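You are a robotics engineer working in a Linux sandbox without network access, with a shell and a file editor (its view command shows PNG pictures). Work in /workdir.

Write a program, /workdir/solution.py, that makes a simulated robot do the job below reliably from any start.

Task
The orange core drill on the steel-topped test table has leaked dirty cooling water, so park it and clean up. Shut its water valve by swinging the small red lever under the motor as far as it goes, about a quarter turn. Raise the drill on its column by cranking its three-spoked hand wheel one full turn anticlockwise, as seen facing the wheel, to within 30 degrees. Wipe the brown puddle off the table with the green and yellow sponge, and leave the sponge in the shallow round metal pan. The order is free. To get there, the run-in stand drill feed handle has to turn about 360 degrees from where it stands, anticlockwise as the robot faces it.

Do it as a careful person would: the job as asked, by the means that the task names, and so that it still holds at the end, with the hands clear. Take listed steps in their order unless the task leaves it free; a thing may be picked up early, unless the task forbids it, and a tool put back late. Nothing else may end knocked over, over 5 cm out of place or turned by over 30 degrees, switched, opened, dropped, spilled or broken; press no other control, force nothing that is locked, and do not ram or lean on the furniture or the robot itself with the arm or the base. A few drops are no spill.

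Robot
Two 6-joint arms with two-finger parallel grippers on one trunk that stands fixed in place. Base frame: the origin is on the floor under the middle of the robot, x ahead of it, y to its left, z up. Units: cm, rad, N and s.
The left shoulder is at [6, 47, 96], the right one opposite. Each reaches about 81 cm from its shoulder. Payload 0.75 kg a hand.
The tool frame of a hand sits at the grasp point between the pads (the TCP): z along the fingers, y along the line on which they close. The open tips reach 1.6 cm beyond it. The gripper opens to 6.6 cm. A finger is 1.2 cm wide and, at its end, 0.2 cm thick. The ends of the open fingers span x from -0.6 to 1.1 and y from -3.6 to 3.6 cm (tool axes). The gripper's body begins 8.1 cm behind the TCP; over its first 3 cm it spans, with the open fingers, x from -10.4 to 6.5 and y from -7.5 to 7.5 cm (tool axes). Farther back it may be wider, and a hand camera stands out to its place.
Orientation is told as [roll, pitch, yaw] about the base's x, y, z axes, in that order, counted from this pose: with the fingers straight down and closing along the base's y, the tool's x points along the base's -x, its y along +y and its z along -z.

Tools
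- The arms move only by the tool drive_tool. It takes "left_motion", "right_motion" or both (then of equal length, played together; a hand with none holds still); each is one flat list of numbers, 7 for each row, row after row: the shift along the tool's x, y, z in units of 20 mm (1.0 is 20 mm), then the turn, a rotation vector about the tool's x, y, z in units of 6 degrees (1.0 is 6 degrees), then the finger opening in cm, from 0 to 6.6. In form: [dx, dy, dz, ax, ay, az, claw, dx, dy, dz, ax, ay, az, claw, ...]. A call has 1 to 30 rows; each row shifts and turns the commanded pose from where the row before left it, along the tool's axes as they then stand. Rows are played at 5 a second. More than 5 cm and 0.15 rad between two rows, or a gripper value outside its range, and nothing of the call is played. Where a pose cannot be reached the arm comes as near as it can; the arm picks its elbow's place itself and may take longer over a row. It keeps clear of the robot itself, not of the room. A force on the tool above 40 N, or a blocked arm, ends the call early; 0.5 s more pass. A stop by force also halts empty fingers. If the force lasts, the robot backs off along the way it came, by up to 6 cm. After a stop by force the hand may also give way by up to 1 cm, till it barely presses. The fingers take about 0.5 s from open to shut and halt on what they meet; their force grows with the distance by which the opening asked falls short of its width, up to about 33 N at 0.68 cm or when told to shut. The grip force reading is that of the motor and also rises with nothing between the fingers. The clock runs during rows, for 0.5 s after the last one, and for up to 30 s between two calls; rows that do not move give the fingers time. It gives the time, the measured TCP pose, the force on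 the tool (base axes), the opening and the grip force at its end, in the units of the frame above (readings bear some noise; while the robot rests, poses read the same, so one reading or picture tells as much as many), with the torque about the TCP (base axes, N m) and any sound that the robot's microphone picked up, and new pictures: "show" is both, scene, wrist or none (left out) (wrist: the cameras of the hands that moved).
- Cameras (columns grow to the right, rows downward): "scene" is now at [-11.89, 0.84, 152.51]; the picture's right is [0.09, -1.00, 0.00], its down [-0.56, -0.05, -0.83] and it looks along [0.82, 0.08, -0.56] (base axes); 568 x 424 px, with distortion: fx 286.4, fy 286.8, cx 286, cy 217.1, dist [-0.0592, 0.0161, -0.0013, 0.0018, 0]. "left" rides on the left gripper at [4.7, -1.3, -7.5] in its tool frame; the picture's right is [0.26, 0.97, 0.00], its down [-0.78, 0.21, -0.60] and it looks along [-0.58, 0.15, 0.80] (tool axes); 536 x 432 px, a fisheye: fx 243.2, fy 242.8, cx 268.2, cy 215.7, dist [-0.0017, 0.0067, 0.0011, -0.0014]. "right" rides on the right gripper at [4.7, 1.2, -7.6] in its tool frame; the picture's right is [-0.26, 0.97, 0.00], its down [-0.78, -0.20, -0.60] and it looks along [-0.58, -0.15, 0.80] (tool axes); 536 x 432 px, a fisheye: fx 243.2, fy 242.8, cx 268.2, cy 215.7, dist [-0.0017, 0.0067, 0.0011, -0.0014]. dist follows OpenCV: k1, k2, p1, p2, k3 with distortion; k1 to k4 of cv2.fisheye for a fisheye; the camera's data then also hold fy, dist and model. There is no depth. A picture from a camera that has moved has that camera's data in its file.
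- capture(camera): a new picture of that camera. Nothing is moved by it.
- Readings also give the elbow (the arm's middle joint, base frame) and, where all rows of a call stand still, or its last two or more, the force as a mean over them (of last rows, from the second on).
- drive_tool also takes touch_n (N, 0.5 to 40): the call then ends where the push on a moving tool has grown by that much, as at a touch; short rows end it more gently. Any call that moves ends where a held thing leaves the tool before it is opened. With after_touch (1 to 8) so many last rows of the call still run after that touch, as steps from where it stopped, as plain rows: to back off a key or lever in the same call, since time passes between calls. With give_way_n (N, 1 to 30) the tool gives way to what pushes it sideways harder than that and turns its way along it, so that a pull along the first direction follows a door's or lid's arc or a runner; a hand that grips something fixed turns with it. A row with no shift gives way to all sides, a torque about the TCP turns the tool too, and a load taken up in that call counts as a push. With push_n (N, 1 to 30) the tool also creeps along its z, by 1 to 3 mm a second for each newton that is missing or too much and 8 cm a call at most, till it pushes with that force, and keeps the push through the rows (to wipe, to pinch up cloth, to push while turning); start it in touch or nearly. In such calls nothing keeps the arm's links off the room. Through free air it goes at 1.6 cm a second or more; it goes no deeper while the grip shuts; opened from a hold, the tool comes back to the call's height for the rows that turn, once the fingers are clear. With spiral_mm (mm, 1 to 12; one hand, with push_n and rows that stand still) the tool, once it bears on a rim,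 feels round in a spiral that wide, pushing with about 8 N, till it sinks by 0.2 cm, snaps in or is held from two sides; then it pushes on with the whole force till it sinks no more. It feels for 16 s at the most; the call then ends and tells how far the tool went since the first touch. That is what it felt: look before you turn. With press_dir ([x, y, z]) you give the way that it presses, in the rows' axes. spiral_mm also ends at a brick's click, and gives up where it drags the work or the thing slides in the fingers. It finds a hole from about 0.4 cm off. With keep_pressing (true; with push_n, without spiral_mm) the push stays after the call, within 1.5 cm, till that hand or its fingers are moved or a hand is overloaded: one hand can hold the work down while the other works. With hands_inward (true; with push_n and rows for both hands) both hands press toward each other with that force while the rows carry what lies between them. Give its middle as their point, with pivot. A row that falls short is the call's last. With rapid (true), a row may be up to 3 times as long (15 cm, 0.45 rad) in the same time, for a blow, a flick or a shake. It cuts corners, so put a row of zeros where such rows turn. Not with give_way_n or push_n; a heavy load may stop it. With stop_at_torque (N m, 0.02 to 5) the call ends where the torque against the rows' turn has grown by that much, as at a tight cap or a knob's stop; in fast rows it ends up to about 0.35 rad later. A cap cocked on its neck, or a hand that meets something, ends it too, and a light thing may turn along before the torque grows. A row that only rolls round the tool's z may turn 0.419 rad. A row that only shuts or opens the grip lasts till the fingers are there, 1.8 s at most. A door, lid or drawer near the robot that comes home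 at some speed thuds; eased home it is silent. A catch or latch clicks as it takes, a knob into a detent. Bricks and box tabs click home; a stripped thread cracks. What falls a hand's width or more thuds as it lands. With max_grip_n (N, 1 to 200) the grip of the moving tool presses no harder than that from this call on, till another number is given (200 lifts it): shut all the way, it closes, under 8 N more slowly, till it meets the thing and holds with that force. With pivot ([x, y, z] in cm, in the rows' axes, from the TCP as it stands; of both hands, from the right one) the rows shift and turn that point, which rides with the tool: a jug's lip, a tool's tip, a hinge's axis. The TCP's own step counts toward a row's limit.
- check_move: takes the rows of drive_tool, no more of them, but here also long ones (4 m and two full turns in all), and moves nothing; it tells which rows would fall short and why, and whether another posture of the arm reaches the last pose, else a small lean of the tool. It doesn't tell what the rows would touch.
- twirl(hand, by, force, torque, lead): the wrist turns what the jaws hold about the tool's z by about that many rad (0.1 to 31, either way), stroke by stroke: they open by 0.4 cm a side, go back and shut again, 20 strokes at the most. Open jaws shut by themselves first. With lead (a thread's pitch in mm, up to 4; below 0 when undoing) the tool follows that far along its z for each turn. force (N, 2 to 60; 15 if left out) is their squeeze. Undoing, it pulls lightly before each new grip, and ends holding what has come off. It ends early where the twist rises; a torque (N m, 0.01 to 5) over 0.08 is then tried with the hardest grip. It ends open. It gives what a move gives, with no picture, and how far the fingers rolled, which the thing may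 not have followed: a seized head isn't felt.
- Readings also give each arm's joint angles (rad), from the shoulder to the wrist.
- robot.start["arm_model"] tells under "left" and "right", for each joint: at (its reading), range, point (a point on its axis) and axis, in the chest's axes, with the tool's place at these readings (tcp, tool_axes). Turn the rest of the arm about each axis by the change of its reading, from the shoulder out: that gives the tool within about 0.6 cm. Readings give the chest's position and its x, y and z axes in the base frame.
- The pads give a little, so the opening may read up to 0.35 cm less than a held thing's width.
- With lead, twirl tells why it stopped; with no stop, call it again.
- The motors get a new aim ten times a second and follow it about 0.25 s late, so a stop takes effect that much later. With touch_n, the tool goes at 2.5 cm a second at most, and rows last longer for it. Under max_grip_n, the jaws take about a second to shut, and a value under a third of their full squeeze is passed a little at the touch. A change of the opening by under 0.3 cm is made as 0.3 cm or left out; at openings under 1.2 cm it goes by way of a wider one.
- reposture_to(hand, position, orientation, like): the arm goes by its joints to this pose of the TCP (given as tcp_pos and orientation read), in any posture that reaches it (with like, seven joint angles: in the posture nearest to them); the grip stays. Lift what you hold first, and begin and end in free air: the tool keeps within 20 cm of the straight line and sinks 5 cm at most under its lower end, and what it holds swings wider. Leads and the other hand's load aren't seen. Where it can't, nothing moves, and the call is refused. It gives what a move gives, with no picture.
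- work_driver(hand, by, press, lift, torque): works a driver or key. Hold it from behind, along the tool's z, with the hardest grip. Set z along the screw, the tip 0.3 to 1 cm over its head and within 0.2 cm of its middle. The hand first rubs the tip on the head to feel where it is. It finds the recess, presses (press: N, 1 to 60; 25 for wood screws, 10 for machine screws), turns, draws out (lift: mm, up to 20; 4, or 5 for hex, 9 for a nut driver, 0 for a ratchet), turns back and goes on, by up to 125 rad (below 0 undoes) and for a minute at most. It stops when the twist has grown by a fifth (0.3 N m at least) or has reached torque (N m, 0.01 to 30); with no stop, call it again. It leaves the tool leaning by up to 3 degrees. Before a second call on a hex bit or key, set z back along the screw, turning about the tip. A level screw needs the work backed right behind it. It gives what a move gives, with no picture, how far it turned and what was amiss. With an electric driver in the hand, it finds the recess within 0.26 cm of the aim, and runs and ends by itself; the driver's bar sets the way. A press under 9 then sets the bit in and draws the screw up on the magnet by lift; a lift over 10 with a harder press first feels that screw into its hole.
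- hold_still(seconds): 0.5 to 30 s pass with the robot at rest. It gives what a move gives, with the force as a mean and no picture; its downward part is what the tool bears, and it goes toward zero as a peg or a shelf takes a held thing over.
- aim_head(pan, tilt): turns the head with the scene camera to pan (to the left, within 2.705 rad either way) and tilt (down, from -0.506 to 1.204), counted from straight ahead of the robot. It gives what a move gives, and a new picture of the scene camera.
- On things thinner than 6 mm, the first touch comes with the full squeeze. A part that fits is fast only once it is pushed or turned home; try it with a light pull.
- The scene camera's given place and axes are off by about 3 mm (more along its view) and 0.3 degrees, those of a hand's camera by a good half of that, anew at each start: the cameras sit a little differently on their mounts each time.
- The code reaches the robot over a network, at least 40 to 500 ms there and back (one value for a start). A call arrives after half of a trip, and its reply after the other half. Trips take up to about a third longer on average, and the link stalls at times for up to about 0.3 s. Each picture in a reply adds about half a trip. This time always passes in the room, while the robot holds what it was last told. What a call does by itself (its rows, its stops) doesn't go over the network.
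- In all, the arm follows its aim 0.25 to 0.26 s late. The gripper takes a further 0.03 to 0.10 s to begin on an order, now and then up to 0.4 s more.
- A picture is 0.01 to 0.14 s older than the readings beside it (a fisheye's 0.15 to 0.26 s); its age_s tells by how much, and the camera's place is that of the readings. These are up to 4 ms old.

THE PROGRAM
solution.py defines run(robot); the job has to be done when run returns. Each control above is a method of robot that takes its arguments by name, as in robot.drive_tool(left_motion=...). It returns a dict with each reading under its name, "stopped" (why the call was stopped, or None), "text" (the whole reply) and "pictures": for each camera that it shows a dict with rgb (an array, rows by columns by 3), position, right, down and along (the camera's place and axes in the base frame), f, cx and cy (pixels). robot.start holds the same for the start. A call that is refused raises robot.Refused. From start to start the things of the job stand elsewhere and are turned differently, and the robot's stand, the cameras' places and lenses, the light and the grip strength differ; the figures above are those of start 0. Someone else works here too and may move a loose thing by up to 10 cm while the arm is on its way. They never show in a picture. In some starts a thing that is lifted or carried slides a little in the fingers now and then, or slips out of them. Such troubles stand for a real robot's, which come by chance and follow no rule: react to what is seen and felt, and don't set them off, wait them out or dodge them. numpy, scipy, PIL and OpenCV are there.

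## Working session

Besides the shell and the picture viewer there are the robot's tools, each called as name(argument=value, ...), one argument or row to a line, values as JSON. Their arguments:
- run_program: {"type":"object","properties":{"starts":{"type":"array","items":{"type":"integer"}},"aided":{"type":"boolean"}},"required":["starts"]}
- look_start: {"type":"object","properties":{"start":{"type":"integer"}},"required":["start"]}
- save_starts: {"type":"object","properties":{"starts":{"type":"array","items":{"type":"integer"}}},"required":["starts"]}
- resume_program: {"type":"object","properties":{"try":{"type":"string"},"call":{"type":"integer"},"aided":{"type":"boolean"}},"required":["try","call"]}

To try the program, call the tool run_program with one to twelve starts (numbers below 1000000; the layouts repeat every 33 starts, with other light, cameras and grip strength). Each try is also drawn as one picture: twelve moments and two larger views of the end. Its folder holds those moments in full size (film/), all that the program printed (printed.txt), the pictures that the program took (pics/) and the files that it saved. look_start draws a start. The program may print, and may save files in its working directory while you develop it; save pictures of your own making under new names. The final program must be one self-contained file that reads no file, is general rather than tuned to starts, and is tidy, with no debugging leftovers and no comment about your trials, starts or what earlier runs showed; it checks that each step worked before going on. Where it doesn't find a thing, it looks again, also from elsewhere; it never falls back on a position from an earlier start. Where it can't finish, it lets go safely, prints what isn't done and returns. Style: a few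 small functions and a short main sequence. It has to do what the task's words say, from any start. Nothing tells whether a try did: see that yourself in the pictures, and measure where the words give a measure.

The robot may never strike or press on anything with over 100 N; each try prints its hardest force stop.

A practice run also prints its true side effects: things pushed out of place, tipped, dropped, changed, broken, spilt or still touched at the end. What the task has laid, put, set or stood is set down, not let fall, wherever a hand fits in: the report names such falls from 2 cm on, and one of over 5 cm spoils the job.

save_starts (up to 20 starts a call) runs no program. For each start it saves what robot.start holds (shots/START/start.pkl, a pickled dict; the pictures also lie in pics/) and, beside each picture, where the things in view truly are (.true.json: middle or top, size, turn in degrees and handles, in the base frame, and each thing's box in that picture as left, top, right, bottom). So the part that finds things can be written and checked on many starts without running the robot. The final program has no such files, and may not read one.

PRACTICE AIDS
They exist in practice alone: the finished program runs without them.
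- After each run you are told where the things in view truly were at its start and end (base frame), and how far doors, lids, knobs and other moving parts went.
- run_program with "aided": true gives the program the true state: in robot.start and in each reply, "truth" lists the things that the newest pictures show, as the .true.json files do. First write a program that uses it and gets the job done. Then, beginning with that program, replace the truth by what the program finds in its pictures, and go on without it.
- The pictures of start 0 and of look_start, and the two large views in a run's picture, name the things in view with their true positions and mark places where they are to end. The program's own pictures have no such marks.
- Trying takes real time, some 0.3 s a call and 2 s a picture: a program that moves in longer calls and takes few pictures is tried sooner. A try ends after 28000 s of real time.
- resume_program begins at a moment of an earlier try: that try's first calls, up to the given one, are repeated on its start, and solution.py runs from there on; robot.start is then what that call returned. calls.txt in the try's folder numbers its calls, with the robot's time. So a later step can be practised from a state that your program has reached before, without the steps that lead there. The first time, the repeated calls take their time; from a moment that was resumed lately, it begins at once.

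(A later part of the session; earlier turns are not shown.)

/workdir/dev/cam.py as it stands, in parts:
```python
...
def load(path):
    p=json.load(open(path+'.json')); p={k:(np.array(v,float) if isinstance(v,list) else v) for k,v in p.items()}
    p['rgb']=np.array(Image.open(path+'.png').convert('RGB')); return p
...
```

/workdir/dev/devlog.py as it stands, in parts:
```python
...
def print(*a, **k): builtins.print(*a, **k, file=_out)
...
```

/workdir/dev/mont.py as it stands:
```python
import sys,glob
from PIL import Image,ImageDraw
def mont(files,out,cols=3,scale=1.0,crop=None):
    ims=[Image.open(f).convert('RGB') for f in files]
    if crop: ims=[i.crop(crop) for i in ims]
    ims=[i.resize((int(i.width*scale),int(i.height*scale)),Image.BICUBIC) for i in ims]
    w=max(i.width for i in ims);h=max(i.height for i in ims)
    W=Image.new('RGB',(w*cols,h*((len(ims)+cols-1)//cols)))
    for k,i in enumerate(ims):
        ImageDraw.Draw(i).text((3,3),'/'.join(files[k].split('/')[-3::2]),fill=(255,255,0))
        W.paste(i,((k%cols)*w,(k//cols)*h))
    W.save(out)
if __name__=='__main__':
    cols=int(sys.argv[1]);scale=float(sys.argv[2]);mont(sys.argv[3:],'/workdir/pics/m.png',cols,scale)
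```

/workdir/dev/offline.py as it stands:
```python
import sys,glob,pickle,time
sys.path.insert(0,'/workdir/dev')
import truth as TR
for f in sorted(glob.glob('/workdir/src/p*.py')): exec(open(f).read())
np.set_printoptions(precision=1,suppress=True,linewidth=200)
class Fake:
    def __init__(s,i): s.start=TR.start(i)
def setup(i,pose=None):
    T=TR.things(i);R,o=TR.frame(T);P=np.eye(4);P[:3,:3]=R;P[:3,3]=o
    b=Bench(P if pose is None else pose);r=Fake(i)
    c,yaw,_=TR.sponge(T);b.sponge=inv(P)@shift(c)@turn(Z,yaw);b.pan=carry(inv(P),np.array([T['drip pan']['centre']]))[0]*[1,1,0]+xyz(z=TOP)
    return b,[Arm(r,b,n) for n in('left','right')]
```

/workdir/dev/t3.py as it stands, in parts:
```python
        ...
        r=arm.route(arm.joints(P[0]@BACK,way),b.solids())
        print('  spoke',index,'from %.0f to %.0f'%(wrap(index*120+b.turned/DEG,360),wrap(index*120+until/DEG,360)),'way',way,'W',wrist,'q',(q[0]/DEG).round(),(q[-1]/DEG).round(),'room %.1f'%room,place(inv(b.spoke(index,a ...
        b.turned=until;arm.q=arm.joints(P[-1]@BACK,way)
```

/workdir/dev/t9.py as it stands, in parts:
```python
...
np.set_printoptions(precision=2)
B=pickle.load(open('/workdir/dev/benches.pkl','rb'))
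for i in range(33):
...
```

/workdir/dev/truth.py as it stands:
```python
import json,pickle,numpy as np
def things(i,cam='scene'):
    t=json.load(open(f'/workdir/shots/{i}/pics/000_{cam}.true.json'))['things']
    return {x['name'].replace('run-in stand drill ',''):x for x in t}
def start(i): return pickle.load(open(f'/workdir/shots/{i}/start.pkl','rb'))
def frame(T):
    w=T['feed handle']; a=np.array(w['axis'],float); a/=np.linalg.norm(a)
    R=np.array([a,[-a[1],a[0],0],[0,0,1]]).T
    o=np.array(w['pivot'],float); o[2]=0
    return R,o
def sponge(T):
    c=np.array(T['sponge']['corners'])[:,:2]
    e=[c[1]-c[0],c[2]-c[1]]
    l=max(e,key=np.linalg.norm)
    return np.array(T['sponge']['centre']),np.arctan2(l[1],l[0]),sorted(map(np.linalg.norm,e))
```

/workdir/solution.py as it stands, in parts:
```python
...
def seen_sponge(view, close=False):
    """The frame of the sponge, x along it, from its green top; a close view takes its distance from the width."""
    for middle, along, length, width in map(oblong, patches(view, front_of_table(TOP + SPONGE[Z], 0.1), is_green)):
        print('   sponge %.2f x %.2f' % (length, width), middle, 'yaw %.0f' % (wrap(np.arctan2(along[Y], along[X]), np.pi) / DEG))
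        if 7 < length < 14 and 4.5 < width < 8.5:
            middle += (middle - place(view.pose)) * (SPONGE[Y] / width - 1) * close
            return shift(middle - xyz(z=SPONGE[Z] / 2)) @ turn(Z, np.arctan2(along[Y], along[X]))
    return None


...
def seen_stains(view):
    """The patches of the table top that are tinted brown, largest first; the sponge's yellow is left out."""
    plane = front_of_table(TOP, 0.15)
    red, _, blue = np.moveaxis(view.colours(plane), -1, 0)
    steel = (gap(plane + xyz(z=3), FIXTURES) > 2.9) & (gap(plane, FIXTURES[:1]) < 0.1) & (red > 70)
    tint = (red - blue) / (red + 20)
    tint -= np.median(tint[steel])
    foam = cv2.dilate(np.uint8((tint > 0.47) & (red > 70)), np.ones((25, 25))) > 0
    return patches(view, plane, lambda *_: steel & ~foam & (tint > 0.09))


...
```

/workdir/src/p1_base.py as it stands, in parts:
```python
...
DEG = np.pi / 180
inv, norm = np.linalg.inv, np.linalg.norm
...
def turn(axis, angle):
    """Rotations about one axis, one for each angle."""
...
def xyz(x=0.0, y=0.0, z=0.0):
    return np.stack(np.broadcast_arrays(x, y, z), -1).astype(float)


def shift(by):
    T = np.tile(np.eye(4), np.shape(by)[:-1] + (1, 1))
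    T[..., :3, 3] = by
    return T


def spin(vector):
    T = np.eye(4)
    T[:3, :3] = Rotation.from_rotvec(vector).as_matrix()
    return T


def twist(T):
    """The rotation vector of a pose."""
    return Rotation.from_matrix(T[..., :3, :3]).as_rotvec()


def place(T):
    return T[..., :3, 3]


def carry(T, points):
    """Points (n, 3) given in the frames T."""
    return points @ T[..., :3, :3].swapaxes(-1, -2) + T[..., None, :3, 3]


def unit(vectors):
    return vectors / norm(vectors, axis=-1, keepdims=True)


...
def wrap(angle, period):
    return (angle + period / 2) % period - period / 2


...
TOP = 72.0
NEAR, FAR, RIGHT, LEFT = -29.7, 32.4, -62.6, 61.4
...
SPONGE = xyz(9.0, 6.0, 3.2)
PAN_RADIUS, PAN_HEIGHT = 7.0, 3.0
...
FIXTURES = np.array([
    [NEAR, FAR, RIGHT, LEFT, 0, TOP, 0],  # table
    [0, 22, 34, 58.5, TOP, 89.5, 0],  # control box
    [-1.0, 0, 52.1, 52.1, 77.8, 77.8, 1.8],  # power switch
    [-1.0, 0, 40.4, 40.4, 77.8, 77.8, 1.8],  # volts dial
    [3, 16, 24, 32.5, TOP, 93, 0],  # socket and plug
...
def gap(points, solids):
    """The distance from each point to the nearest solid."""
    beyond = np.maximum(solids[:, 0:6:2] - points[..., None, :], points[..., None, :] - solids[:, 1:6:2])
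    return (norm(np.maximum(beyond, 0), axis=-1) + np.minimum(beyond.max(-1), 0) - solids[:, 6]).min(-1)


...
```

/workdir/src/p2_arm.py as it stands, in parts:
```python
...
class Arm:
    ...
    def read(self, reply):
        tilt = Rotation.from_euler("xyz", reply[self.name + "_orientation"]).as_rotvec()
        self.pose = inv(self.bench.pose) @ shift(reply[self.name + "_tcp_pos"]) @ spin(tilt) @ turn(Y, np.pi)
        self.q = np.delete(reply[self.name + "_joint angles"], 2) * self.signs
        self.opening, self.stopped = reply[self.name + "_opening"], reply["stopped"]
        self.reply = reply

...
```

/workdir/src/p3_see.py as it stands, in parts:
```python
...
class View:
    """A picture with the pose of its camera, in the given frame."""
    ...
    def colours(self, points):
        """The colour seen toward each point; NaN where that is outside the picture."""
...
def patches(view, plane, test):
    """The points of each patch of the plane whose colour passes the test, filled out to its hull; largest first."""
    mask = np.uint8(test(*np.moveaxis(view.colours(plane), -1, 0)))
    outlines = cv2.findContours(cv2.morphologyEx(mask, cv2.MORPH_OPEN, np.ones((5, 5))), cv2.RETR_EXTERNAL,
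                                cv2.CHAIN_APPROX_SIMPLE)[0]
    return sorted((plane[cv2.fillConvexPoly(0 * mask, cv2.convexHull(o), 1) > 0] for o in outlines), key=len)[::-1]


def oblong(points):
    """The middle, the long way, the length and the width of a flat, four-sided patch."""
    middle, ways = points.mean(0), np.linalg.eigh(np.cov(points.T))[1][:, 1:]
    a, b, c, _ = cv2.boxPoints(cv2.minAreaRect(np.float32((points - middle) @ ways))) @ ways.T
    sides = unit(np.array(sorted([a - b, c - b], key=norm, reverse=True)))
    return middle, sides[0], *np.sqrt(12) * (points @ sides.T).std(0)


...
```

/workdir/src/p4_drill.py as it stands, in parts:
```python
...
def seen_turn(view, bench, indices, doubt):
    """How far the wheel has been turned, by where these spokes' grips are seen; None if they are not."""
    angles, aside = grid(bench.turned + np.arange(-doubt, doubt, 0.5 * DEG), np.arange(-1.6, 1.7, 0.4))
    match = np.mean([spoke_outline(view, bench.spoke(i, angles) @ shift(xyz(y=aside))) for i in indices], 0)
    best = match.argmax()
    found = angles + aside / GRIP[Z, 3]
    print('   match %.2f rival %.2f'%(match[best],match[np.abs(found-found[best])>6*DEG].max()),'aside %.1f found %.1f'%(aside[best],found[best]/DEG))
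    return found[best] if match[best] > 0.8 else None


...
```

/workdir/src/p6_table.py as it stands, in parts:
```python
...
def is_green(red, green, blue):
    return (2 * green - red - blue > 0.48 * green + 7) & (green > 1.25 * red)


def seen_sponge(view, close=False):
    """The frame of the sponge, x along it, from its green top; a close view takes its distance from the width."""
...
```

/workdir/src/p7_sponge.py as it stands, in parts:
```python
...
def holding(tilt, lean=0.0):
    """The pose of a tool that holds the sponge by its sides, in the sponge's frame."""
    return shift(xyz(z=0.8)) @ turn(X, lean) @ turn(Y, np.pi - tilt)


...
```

View /workdir/pics/m2.png

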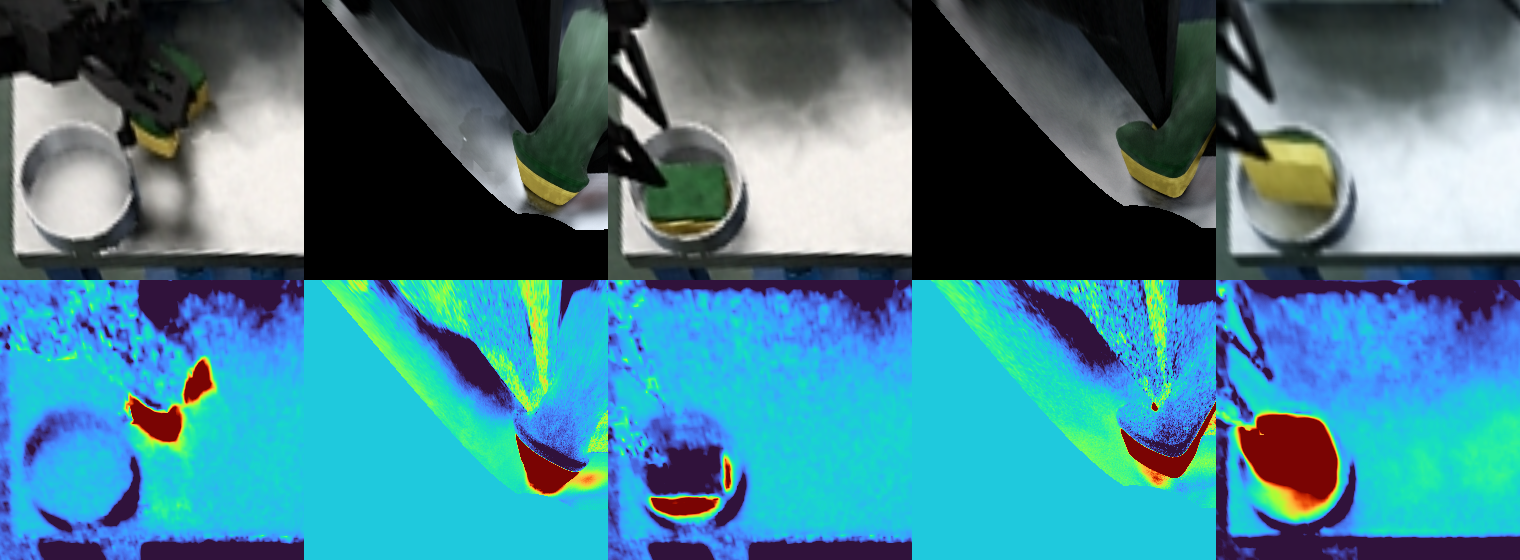

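View /workdir/pics/m.png

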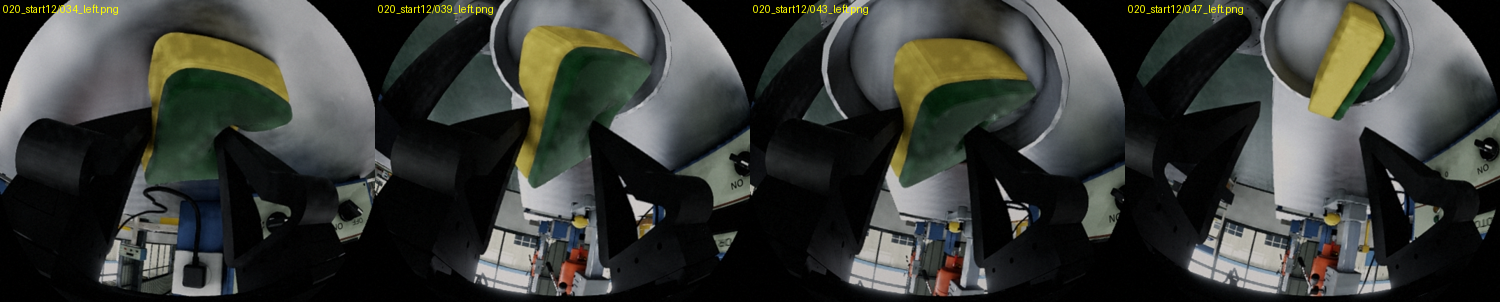

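```bash
cd /workdir; python3 dev/mont.py 3 0.95 $(ls runs/020_start12/pics/*_left.png | sed -n 4,6p); cat > dev/t11.py <<'E'
exec(open('/workdir/dev/offline.py').read())
np.set_printoptions(precision=2)
from scipy.optimize import least_squares
def pnp(v,S):
    "6-dof fit of the green top's edges"
    e=np.array([[x,s*3,0,s] for s in(-1,1) for x in np.linspace(-3.5,3.5,15)]+[[s*4.5,y,s,0] for s in(-1,1) for y in np.linspace(-2,2,9)])
    P=xyz(e[:,0],e[:,1],np.where(e[:,2]<0,1.6-0.7,1.6));N=xyz(e[:,2],e[:,3])
    for it in range(3):
        off=np.arange(-1.2,1.2,.02);pts=carry(S,(P[:,None]+off[:,None]*N[:,None]).reshape(-1,3)).reshape(len(P),-1,3)
        g=is_green(*np.moveaxis(v.colours(pts),-1,0));k=g.sum(1);ok=(k>5)&(k<len(off)-5)
        rays=unit(pts[np.arange(len(P)),np.minimum(k,len(off)-1)]-place(v.pose))
        def res(x):
            T=S@shift(x[:3])@spin(x[3:]);n=unit(np.cross(carry(T,P)-place(v.pose),np.cross(N,[0,0,1])@T[:3,:3].T));return ((n*rays).sum(1)*240)[ok]
        f=least_squares(res,np.zeros(6),loss='soft_l1');S=S@shift(f.x[:3])@spin(f.x[3:])
    return S,np.abs(f.fun).mean()
for f in sys.argv[1:]:
    d=pickle.load(open(f,'rb'));s=d['state'];v=View(d['p'],s['pose']);S=seen_sponge(v,True)
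    if (inv(d['pose'])@S)[2,0]<0: S=S@turn(Z,np.pi)
    S2,r=pnp(v,S)
    print(f[-24:],'in tool',place(inv(d['pose'])@S),'pnp',place(inv(d['pose'])@S2),'tilt',twist(inv(S)@S2)/DEG,'res %.2f'%r)
E
python3 dev/t11.py runs/020_start0/view_00[234].pkl runs/020_start12/view_00[234].pkl
```

```text
   sponge 9.65 x 6.28 [-9.2  49.37 75.2 ] yaw 12
/020_start0/view_002.pkl in tool [ 1.7  -0.56  8.61] pnp [ 1.53 -0.55  8.69] tilt [-0.62  0.6   0.11] res 0.20
   sponge 9.44 x 6.11 [-9.62 49.37 75.2 ] yaw 12
/020_start0/view_003.pkl in tool [0.64 0.11 6.96] pnp [0.41 0.11 7.06] tilt [ 0.64  0.64 -0.05] res 0.32
   sponge 9.08 x 6.03 [-9.79 49.33 75.2 ] yaw 12
/020_start0/view_004.pkl in tool [ 0.52 -0.1   5.06] pnp [ 0.23 -0.08  5.24] tilt [0.77 1.83 0.45] res 0.34
   sponge 10.76 x 6.78 [-7.59 50.66 75.2 ] yaw -14
020_start12/view_002.pkl in tool [ 0.83 -1.73  8.13] pnp [ 0.73 -1.71  8.26] tilt [ 0.84 -3.   -0.64] res 0.26
   sponge 10.86 x 6.75 [-7.72 50.57 75.2 ] yaw -14
020_start12/view_003.pkl in tool [ 0.61 -0.28  7.  ] pnp [ 0.52 -0.29  7.12] tilt [ 1.08 -3.35 -0.69] res 0.20
   sponge 10.91 x 6.70 [-7.79 50.67 75.2 ] yaw -15
020_start12/view_004.pkl in tool [ 0.64 -0.13  5.41] pnp [ 0.62 -0.13  5.38] tilt [-0.56 -3.29 -0.05] res 0.14
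```

View /workdir/pics/m.png

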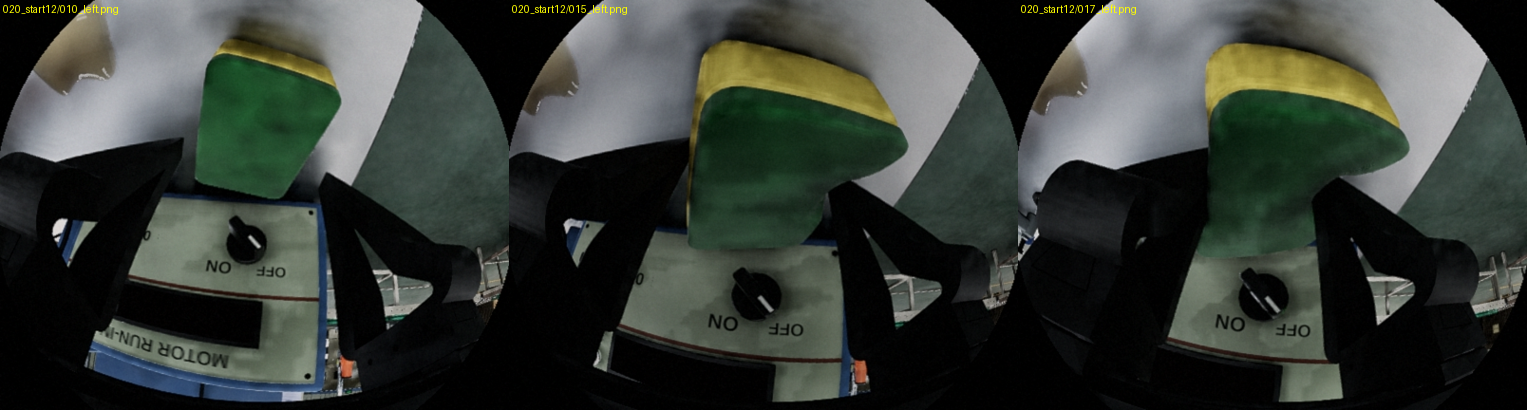

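```bash
cd /workdir; cat > dev/t12.py <<'E'
exec(open('/workdir/dev/offline.py').read())
from PIL import Image
np.set_printoptions(precision=2)
ims=[]
for f in sys.argv[1:]:
    d=pickle.load(open(f,'rb'));s=d['state'];v=View(d['p'],s['pose']@d['pose'])
    P=xyz(*np.meshgrid(np.arange(3,-2,-.02),np.arange(-5,5,.02),indexing='ij'),1.6);c=np.uint8(np.nan_to_num(v.colours(P))).copy()
    for y in(-3.4,-3,0,3,3.4): c[::4,int(round((y+5)/.02))]=(255,0,0)
    for x in(1.1,0,-.6): c[int(round((3-x)/.02)),::4]=(255,255,0)
    ims.append(c);print(place(v.pose),d['p']['f'])
Image.fromarray(np.vstack([np.hstack(ims[k:k+2]) for k in range(0,len(ims),2)])).save('/workdir/pics/m.png')
E
python3 dev/t12.py runs/020_start0/view_00[45].pkl runs/020_start12/view_00[45].pkl runs/018_start6/view_002.pkl runs/019_start28/view_002.pkl;  python3 - <<'E'
import pickle,numpy as np
np.set_printoptions(precision=2,suppress=True,linewidth=200)
for r in('020_start0','020_start12'):
    L=pickle.load(open(f'/workdir/runs/{r}/log.pkl','rb'))
    for e in L[:9]:
        t=[x for x in e['r']['truth'] if x['name']=='sponge'] if isinstance(e['r']['truth'],list) else None
        P=e['bench']@e['pose']
        print(r,e['who'][:12],(np.linalg.inv(P)@np.r_[t[0]['centre'],1])[:3],np.degrees(e['qaim']-e['q']))
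E
```

```text
[ 4.68 -1.29 -7.5 ] 243.2
[ 4.65 -1.29 -7.52] 243.2
[ 4.6  -1.22 -7.59] 243.2
[ 4.6  -1.21 -7.61] 243.2
[ 4.71  1.31 -7.52] 243.2
[ 4.78 -1.19 -7.54] 243.2
020_start0 travel [ 0.89 -1.28 10.27] [-0.23  0.19 -0.27  0.32 -0.98 -0.48]
020_start0 move<home_in [ 1.39 -0.39  9.37] [-0.11  0.23 -0.46  0.05 -0.72 -0.19]
020_start0 move<home_in [0.06 0.18 7.5 ] [-0.15  0.19 -0.73 -0.22 -0.43 -0.17]
020_start0 move<home_in [-0.16 -0.05  5.5 ] [-0.02  0.31 -0.9  -0.07 -0.31 -0.39]
020_start0 move [-0.15 -0.13  1.07] [-0.14 -0.02 -0.5   0.13 -0.18 -0.22]
020_start0 grip [-0.06 -0.17  1.06] [-0.26 -0.08  0.02 -0.1  -0.29 -0.11]
020_start0 move [-0.04 -0.11  1.23] [-0.21 -2.98  1.03 -0.15 -0.54 -0.29]
020_start0 move [-0.02 -0.12  1.26] [-0.17 -2.82  0.72 -0.15 -0.57 -0.18]
020_start0  [-0.12 -0.15  1.25] [-0.59 -1.44  0.15  0.1  -0.51 -0.5 ]
020_start12 travel [ 0.66 -1.09 10.33] [-0.01 -0.27  0.28 -0.15 -1.03  0.15]
020_start12 move<home_in [ 1.91 -0.99  9.7 ] [ 0.02 -0.12  0.03 -0.5  -0.95  0.57]
020_start12 move<home_in [ 1.49 -1.04  9.41] [ 0.03  0.05 -0.07 -0.91 -0.19  0.99]
020_start12 move<home_in [1.17 0.7  8.11] [-0.08 -0.07 -0.11 -0.04 -0.49 -0.13]
020_start12 move<home_in [1.18 0.78 6.24] [-0.26 -0.14 -0.05 -0.06 -0.94 -0.36]
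020_start12 move [1.07 0.94 1.74] [ 0.1   0.28 -0.55 -1.03 -0.44  0.65]
020_start12 move [0.71 0.97 1.3 ] [-0.02  0.13  0.07 -0.81 -0.24  0.15]
020_start12 move [0.56 1.04 1.25] [-0.13  0.18 -0.08 -1.2   0.29  0.49]
020_start12 grip [0.53 1.   1.03] [-0.25  0.18  0.15 -0.74 -0.11  0.09]
```

View /workdir/pics/m.png

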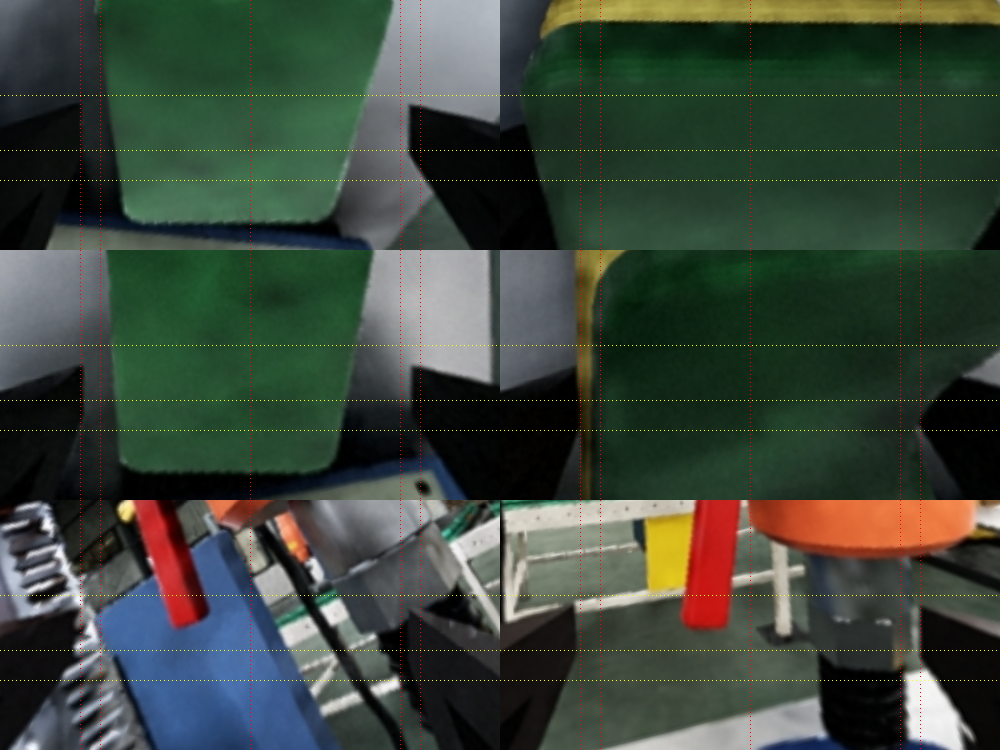

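```bash
cd /workdir; cat > src/p6_table.py <<'E'
# ---------------------------------------------------------------- finding the sponge, the pan and the puddle

def front_of_table(z, step):
    return xyz(*np.meshgrid(np.arange(NEAR - 4, 3, step), np.arange(10, LEFT + 6, step), indexing="ij"), z)


def is_green(red, green, blue):
    return (2 * green - red - blue > 0.48 * green + 7) & (green > 1.25 * red)


def is_yellow(red, green, blue):
    return (np.minimum(red, green) > 1.6 * blue + 12) & (green < 1.15 * red) & (green > 0.7 * red)


def seen_sponge(view):
    """The frame of the sponge, x along it, from its green top; None if not seen."""
    for points in patches(view, front_of_table(TOP + SPONGE[Z], 0.1), is_green):
        middle, along, length, width = oblong(points)
        sponge, sight = turn(Z, np.arctan2(along[Y], along[X])), middle - place(view.pose)
        across = unit(np.cross(sight, [0, 0, 1]))
        scale = norm(across @ sponge[:3, :3] * SPONGE) / (np.sqrt(12) * (points @ across).std())
        print('   sponge %.2f x %.2f scale %.2f' % (length, width, scale), middle, 'yaw %.0f' % (wrap(np.arctan2(along[Y], along[X]), np.pi) / DEG))
        if 0.7 < scale < 1.25 and 8 < length * scale < 12 and 5.3 < width * scale < 8.5:
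            return shift(middle + sight * (scale - 1) * (norm(sight) < 25) - xyz(z=SPONGE[Z] / 2)) @ sponge
    return None


def seen_slip(view, sponge):
    """How a held sponge lies against the frame it should have, by its yellow near end; None if that is not there."""
    plane = carry(sponge, xyz(-SPONGE[X] / 2, *np.meshgrid(np.arange(-7, 7, 0.07), np.arange(-7, 5, 0.07))))
    for middle, along, length, width in map(oblong, patches(view, plane, is_yellow)[:1]):
        middle += (middle - place(view.pose)) * (SPONGE[Y] / length - 1)
        off, along = carry(inv(sponge), middle) + xyz(SPONGE[X] / 2, 0, 0.35), along @ sponge[:3, :3]
        roll = wrap(np.arctan2(along[Z], along[Y]), np.pi)
        print('   slip %.2f x %.2f' % (length, width), off, 'roll %.0f' % (roll / DEG))
        if 4 < length < 9:
            return shift(off) @ turn(X, roll)
    return None


def seen_pan(view, heights=(0,)):
    """The middle of the pan's floor, from its bright rim, tried at these heights; None if not seen."""
    found, round_ = [], np.arange(0, 360, 6) * DEG
    for height in heights:
        plane = front_of_table(TOP + PAN_HEIGHT + height, 0.2)
        light, match = np.log(view.colours(plane).min(-1) + 20), 0
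        for way in np.c_[np.sin(round_), np.cos(round_)]:
            inner, rim, outer = (cv2.warpAffine(light, np.c_[np.eye(2), way * (PAN_RADIUS + off) / 0.2],
                                                light.shape[::-1], borderValue=np.nan) for off in (-0.7, -0.15, 0.4))
            match += np.nan_to_num(np.clip([rim - inner, rim - outer], -0.12, 0.12).mean(0) / 0.12) / len(round_)
        best = plane.reshape(-1, 3)[match.argmax()]
        found.append((match.max(), match[norm(plane - best, axis=-1) > 2].max(), *best - xyz(z=PAN_HEIGHT)))
    match, rival, *middle = max(found)
    print('   pan', np.array(middle), 'match %.2f rival %.2f' % (match, rival))
    return np.array(middle) if match > 0.25 else None


def seen_stains(view):
    """The patches of the table top that are tinted brown, largest first; the sponge's yellow is left out."""
    plane = front_of_table(TOP, 0.15)
    red, _, blue = np.moveaxis(view.colours(plane), -1, 0)
    steel = (gap(plane + xyz(z=3), FIXTURES) > 2.9) & (gap(plane, FIXTURES[:1]) < 0.1) & (red > 70)
    tint = (red - blue) / (red + 20)
    tint -= np.median(tint[steel])
    foam = cv2.dilate(np.uint8((tint > 0.47) & (red > 70)), np.ones((25, 25))) > 0
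    return patches(view, plane, lambda *_: steel & ~foam & (tint > 0.09))
E
cat > dev/t13.py <<'E'
exec(open('/workdir/dev/offline.py').read())
np.set_printoptions(precision=2)
def V(f):
    d=pickle.load(open(f,'rb'));return View(d['p'],d['state']['pose']),d
for r,tilt in(('020_start0',30),('020_start12',25)):
    for k in(2,4,17): v,d=V(f'runs/{r}/view_{k:03d}.pkl');print(r,k,end='');seen_sponge(v)
    for k in(5,6,7,13,14,16):
        v,d=V(f'runs/{r}/view_{k:03d}.pkl');print(r,k,end='');seen_slip(v,d['pose']@inv(holding(tilt*DEG)))
    for k in(14,16,17):
        v,d=V(f'runs/{r}/view_{k:03d}.pkl');B=inv(d['state']['pose']);T=d['truth']
        print(r,k,'true pan-sponge',np.subtract(T['drip pan']['centre'],T['sponge']['centre']),'held at',place(d['pose']@inv(holding(tilt*DEG))),end='');seen_pan(v,np.arange(-1.5,2,.3))
B=pickle.load(open('/workdir/dev/benches.pkl','rb'))
for i in(28,0,6,9):
    b,_=setup(i);v=View(TR.start(i)['pictures']['right' if i==6 else 'left'],B[i][0]);print(i,b.pan,end='');seen_pan(v,np.arange(-3,3,.5));seen_sponge(v)
E
python3 dev/t13.py
```

```text
020_start0 2   sponge 9.65 x 6.28 scale 0.95 [-9.2  49.37 75.2 ] yaw 12
020_start0 4   sponge 9.08 x 6.03 scale 0.99 [-9.79 49.33 75.2 ] yaw 12
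020_start0 17   sponge 9.84 x 6.56 scale 0.92 [-24.98  51.04  75.2 ] yaw -90
020_start0 5   slip 4.36 x 3.94 [[ 1.24 -0.05 -2.04]] roll -0
020_start0 6   slip 4.73 x 4.25 [[ 0.89 -0.09 -2.13]] roll -90
020_start0 7   slip 4.58 x 2.32 [[ 1.03 -0.1  -1.17]] roll -0
020_start0 13   slip 4.25 x 3.94 [[ 1.37  0.43 -2.01]] roll 0
020_start0 14   slip 4.70 x 2.37 [[ 0.93  0.01 -1.19]] roll -0
020_start0 16   slip 4.47 x 2.17 [[ 1.13  0.18 -1.05]] roll -0
020_start0 14 true pan-sponge [ 1.2  0.4 -4.8] held at [-24.58  51.91  78.77]   pan [-23.3  51.6  72. ] match 0.39 rival 0.20
020_start0 16 true pan-sponge [ 0.7  0.4 -0.4] held at [-24.06  51.91  74.06]   pan [-24.1  50.8  71.4] match 0.27 rival 0.20
020_start0 17 true pan-sponge [ 1.5  0.4 -0.4] held at [-25.35  52.1   81.48]   pan [-23.5  51.4  72.3] match 0.51 rival 0.18
020_start12 2   sponge 10.76 x 6.78 scale 0.89 [-7.59 50.66 75.2 ] yaw -14
020_start12 4   sponge 10.91 x 6.70 scale 0.90 [-7.79 50.67 75.2 ] yaw -15
020_start12 17   sponge 11.40 x 1.15 scale 1.11 [-20.11  49.45  75.2 ] yaw 87
020_start12 5   slip 5.31 x 2.83 [[ 0.37  0.07 -0.47]] roll -11
020_start12 6   slip 4.96 x 2.97 [[ 0.61  0.02 -0.87]] roll -13
020_start12 7   slip 5.63 x 3.22 [[ 0.19 -0.26 -0.12]] roll -50
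020_start12 13   slip 5.24 x 3.58 [[ 0.42  0.59 -0.47]] roll -16
020_start12 14   slip 6.00 x 3.43 [[ 0.   -0.5  -0.16]] roll -58
020_start12 16   slip 5.56 x 3.10 [[0.24 0.08 0.14]] roll -42
020_start12 14 true pan-sponge [-0.4  0.8 -5.8] held at [-23.87  50.78  80.29]   pan [-23.5  51.6  71.7] match 0.48 rival 0.23
020_start12 16 true pan-sponge [-0.8  0.8 -1.4] held at [-23.67  50.87  75.19]   pan [-24.7  50.4  70.5] match 0.35 rival 0.23
020_start12 17 true pan-sponge [-1.   0.2 -2. ] held at [-24.22  51.04  83.24]   pan [-23.3  51.4  71.7] match 0.42 rival 0.18
28 [-23.48  52.18  72.  ]   pan [-25.7  52.4  72. ] match 0.39 rival 0.14
   sponge 9.58 x 6.33 scale 0.95 [-11.62  56.65  75.2 ] yaw 84
0 [-23.5  52.2  72. ]   pan [-6.1 52.8 70.5] match 0.21 rival 0.19
   sponge 2.92 x 1.60 scale 3.71 [-6.54 51.82 75.2 ] yaw -21
6 [-23.48  52.18  72.  ]   pan [-22.3  44.2  74.5] match 0.29 rival 0.21
9 [-17.6  52.6  72. ]   pan [-10.9  52.4  72.5] match 0.21 rival 0.19
```

```bash
cd /workdir; python3 - <<'E'
import pickle,numpy as np
for r in('020_start0','020_start12'):
    L=pickle.load(open(f'/workdir/runs/{r}/log.pkl','rb'))
    print([(e['r']['left_opening'],e['r']['left_grip_force']) for e in L[3:]])
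    print([e['r']['text'][:400] for e in L if e['r']['stopped']][:1])
E
cat > dev/t14.py <<'E'
exec(open('/workdir/dev/offline.py').read())
from PIL import Image
ims=[]
for r,tilt in(('020_start0',30),('020_start12',25)):
    row=[]
    for k in(5,6,7,13,14,16):
        d=pickle.load(open(f'runs/{r}/view_{k:03d}.pkl','rb'));v=View(d['p'],d['state']['pose']@d['pose']@inv(holding(tilt*DEG)))
        P=xyz(*np.meshgrid(np.arange(8,-8,-.05),np.arange(6,-6,-.05),indexing='ij'),1.6);c=np.uint8(np.nan_to_num(v.colours(P))).copy()
        c[::4,[60,180]]=255;c[[70,250],::4]=255;row.append(c)
        m,a,l,w=oblong(patches(v,P,is_green)[0]);print(r,k,m,a,'%.1f %.1f'%(l,w))
    ims.append(np.hstack(row))
Image.fromarray(np.vstack(ims)).save('/workdir/pics/m.png')
E
python3 dev/t14.py
```

```text
[(6.6, 0.1), (6.6, 0.0), (3.79, 7.8), (3.78, 7.6), (3.78, 7.3), (3.78, 8.0), (3.78, 7.8), (3.78, 7.6), (3.8, 8.5), (3.82, 9.1), (3.8, 8.3), (3.8, 8.0), (3.78, 7.2), (3.78, 7.2), (3.78, 7.0), (3.78, 7.2), (3.78, 7.7), (3.79, 8.0), (6.59, 0.0), (6.59, 0.0)]
[]
[(6.59, 0.0), (6.59, 0.0), (6.59, 0.1), (6.59, 0.0), (6.59, 0.1), (3.84, 6.2), (3.67, 4.0), (3.67, 4.6), (3.67, 3.9), (3.67, 4.2), (3.68, 4.5), (3.68, 4.3), (3.64, 3.2), (3.67, 4.6), (3.7, 4.4), (3.65, 3.6), (3.65, 3.6), (3.65, 3.1), (3.65, 3.7), (3.65, 3.4), (6.55, 0.1), (6.55, 0.0)]
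['clock: 13.3\nleft_tcp_pos: [61.49, 27.53, 75.46]\nleft_orientation: [-0.007, -0.429, -0.264]\nleft_force: [3.3, -0.6, 1.3]\nleft_mean force: [-13.68, 5.57, 7.23]\nleft_ft_torque: [0.08, 0.2, 0.08]\nleft_opening: 3.84\nleft_grip_force: 6.2\nleft_joint angles: [0.347, 0.845, 0.0, 1.361, -0.058, 0.506, 0.126]\nleft_elbow: [30.79, 38.01, 111.52]\nright_tcp_pos: [30.05, -46.97, 115.83]\nright_orientation: [0.002,']
020_start0 5 [-2.  -0.1  1.6] [ 0. -1. -0.] 5.7 5.1
020_start0 6 [-2.4 -0.1  1.6] [-1.   0.2  0. ] 5.1 4.6
020_start0 7 [-2.4 -0.1  1.6] [-1.   0.2  0. ] 5.2 4.6
020_start0 13 [-3.   0.   1.6] [ 0.6 -0.8 -0. ] 4.2 4.1
020_start0 14 [-2.8 -0.1  1.6] [-0.2 -1.   0. ] 4.5 4.7
020_start0 16 [-2.9 -0.2  1.6] [ 0.3 -1.  -0. ] 4.5 4.2
020_start12 5 [-0.2 -0.1  1.6] [-1.  0. -0.] 9.3 5.1
020_start12 6 [-0.1 -0.8  1.6] [-1.   0.3 -0. ] 11.1 3.4
020_start12 7 [-1.4 -0.5  1.6] [-1.   0.2  0. ] 8.8 1.6
020_start12 13 [-2.7  0.2  1.6] [-0.8  0.6  0. ] 5.3 3.1
020_start12 14 [-1.3 -0.5  1.6] [-1.  0.  0.] 9.7 1.3
020_start12 16 [-3.4 -0.1  1.6] [-0.8  0.5 -0. ] 3.6 1.4
```

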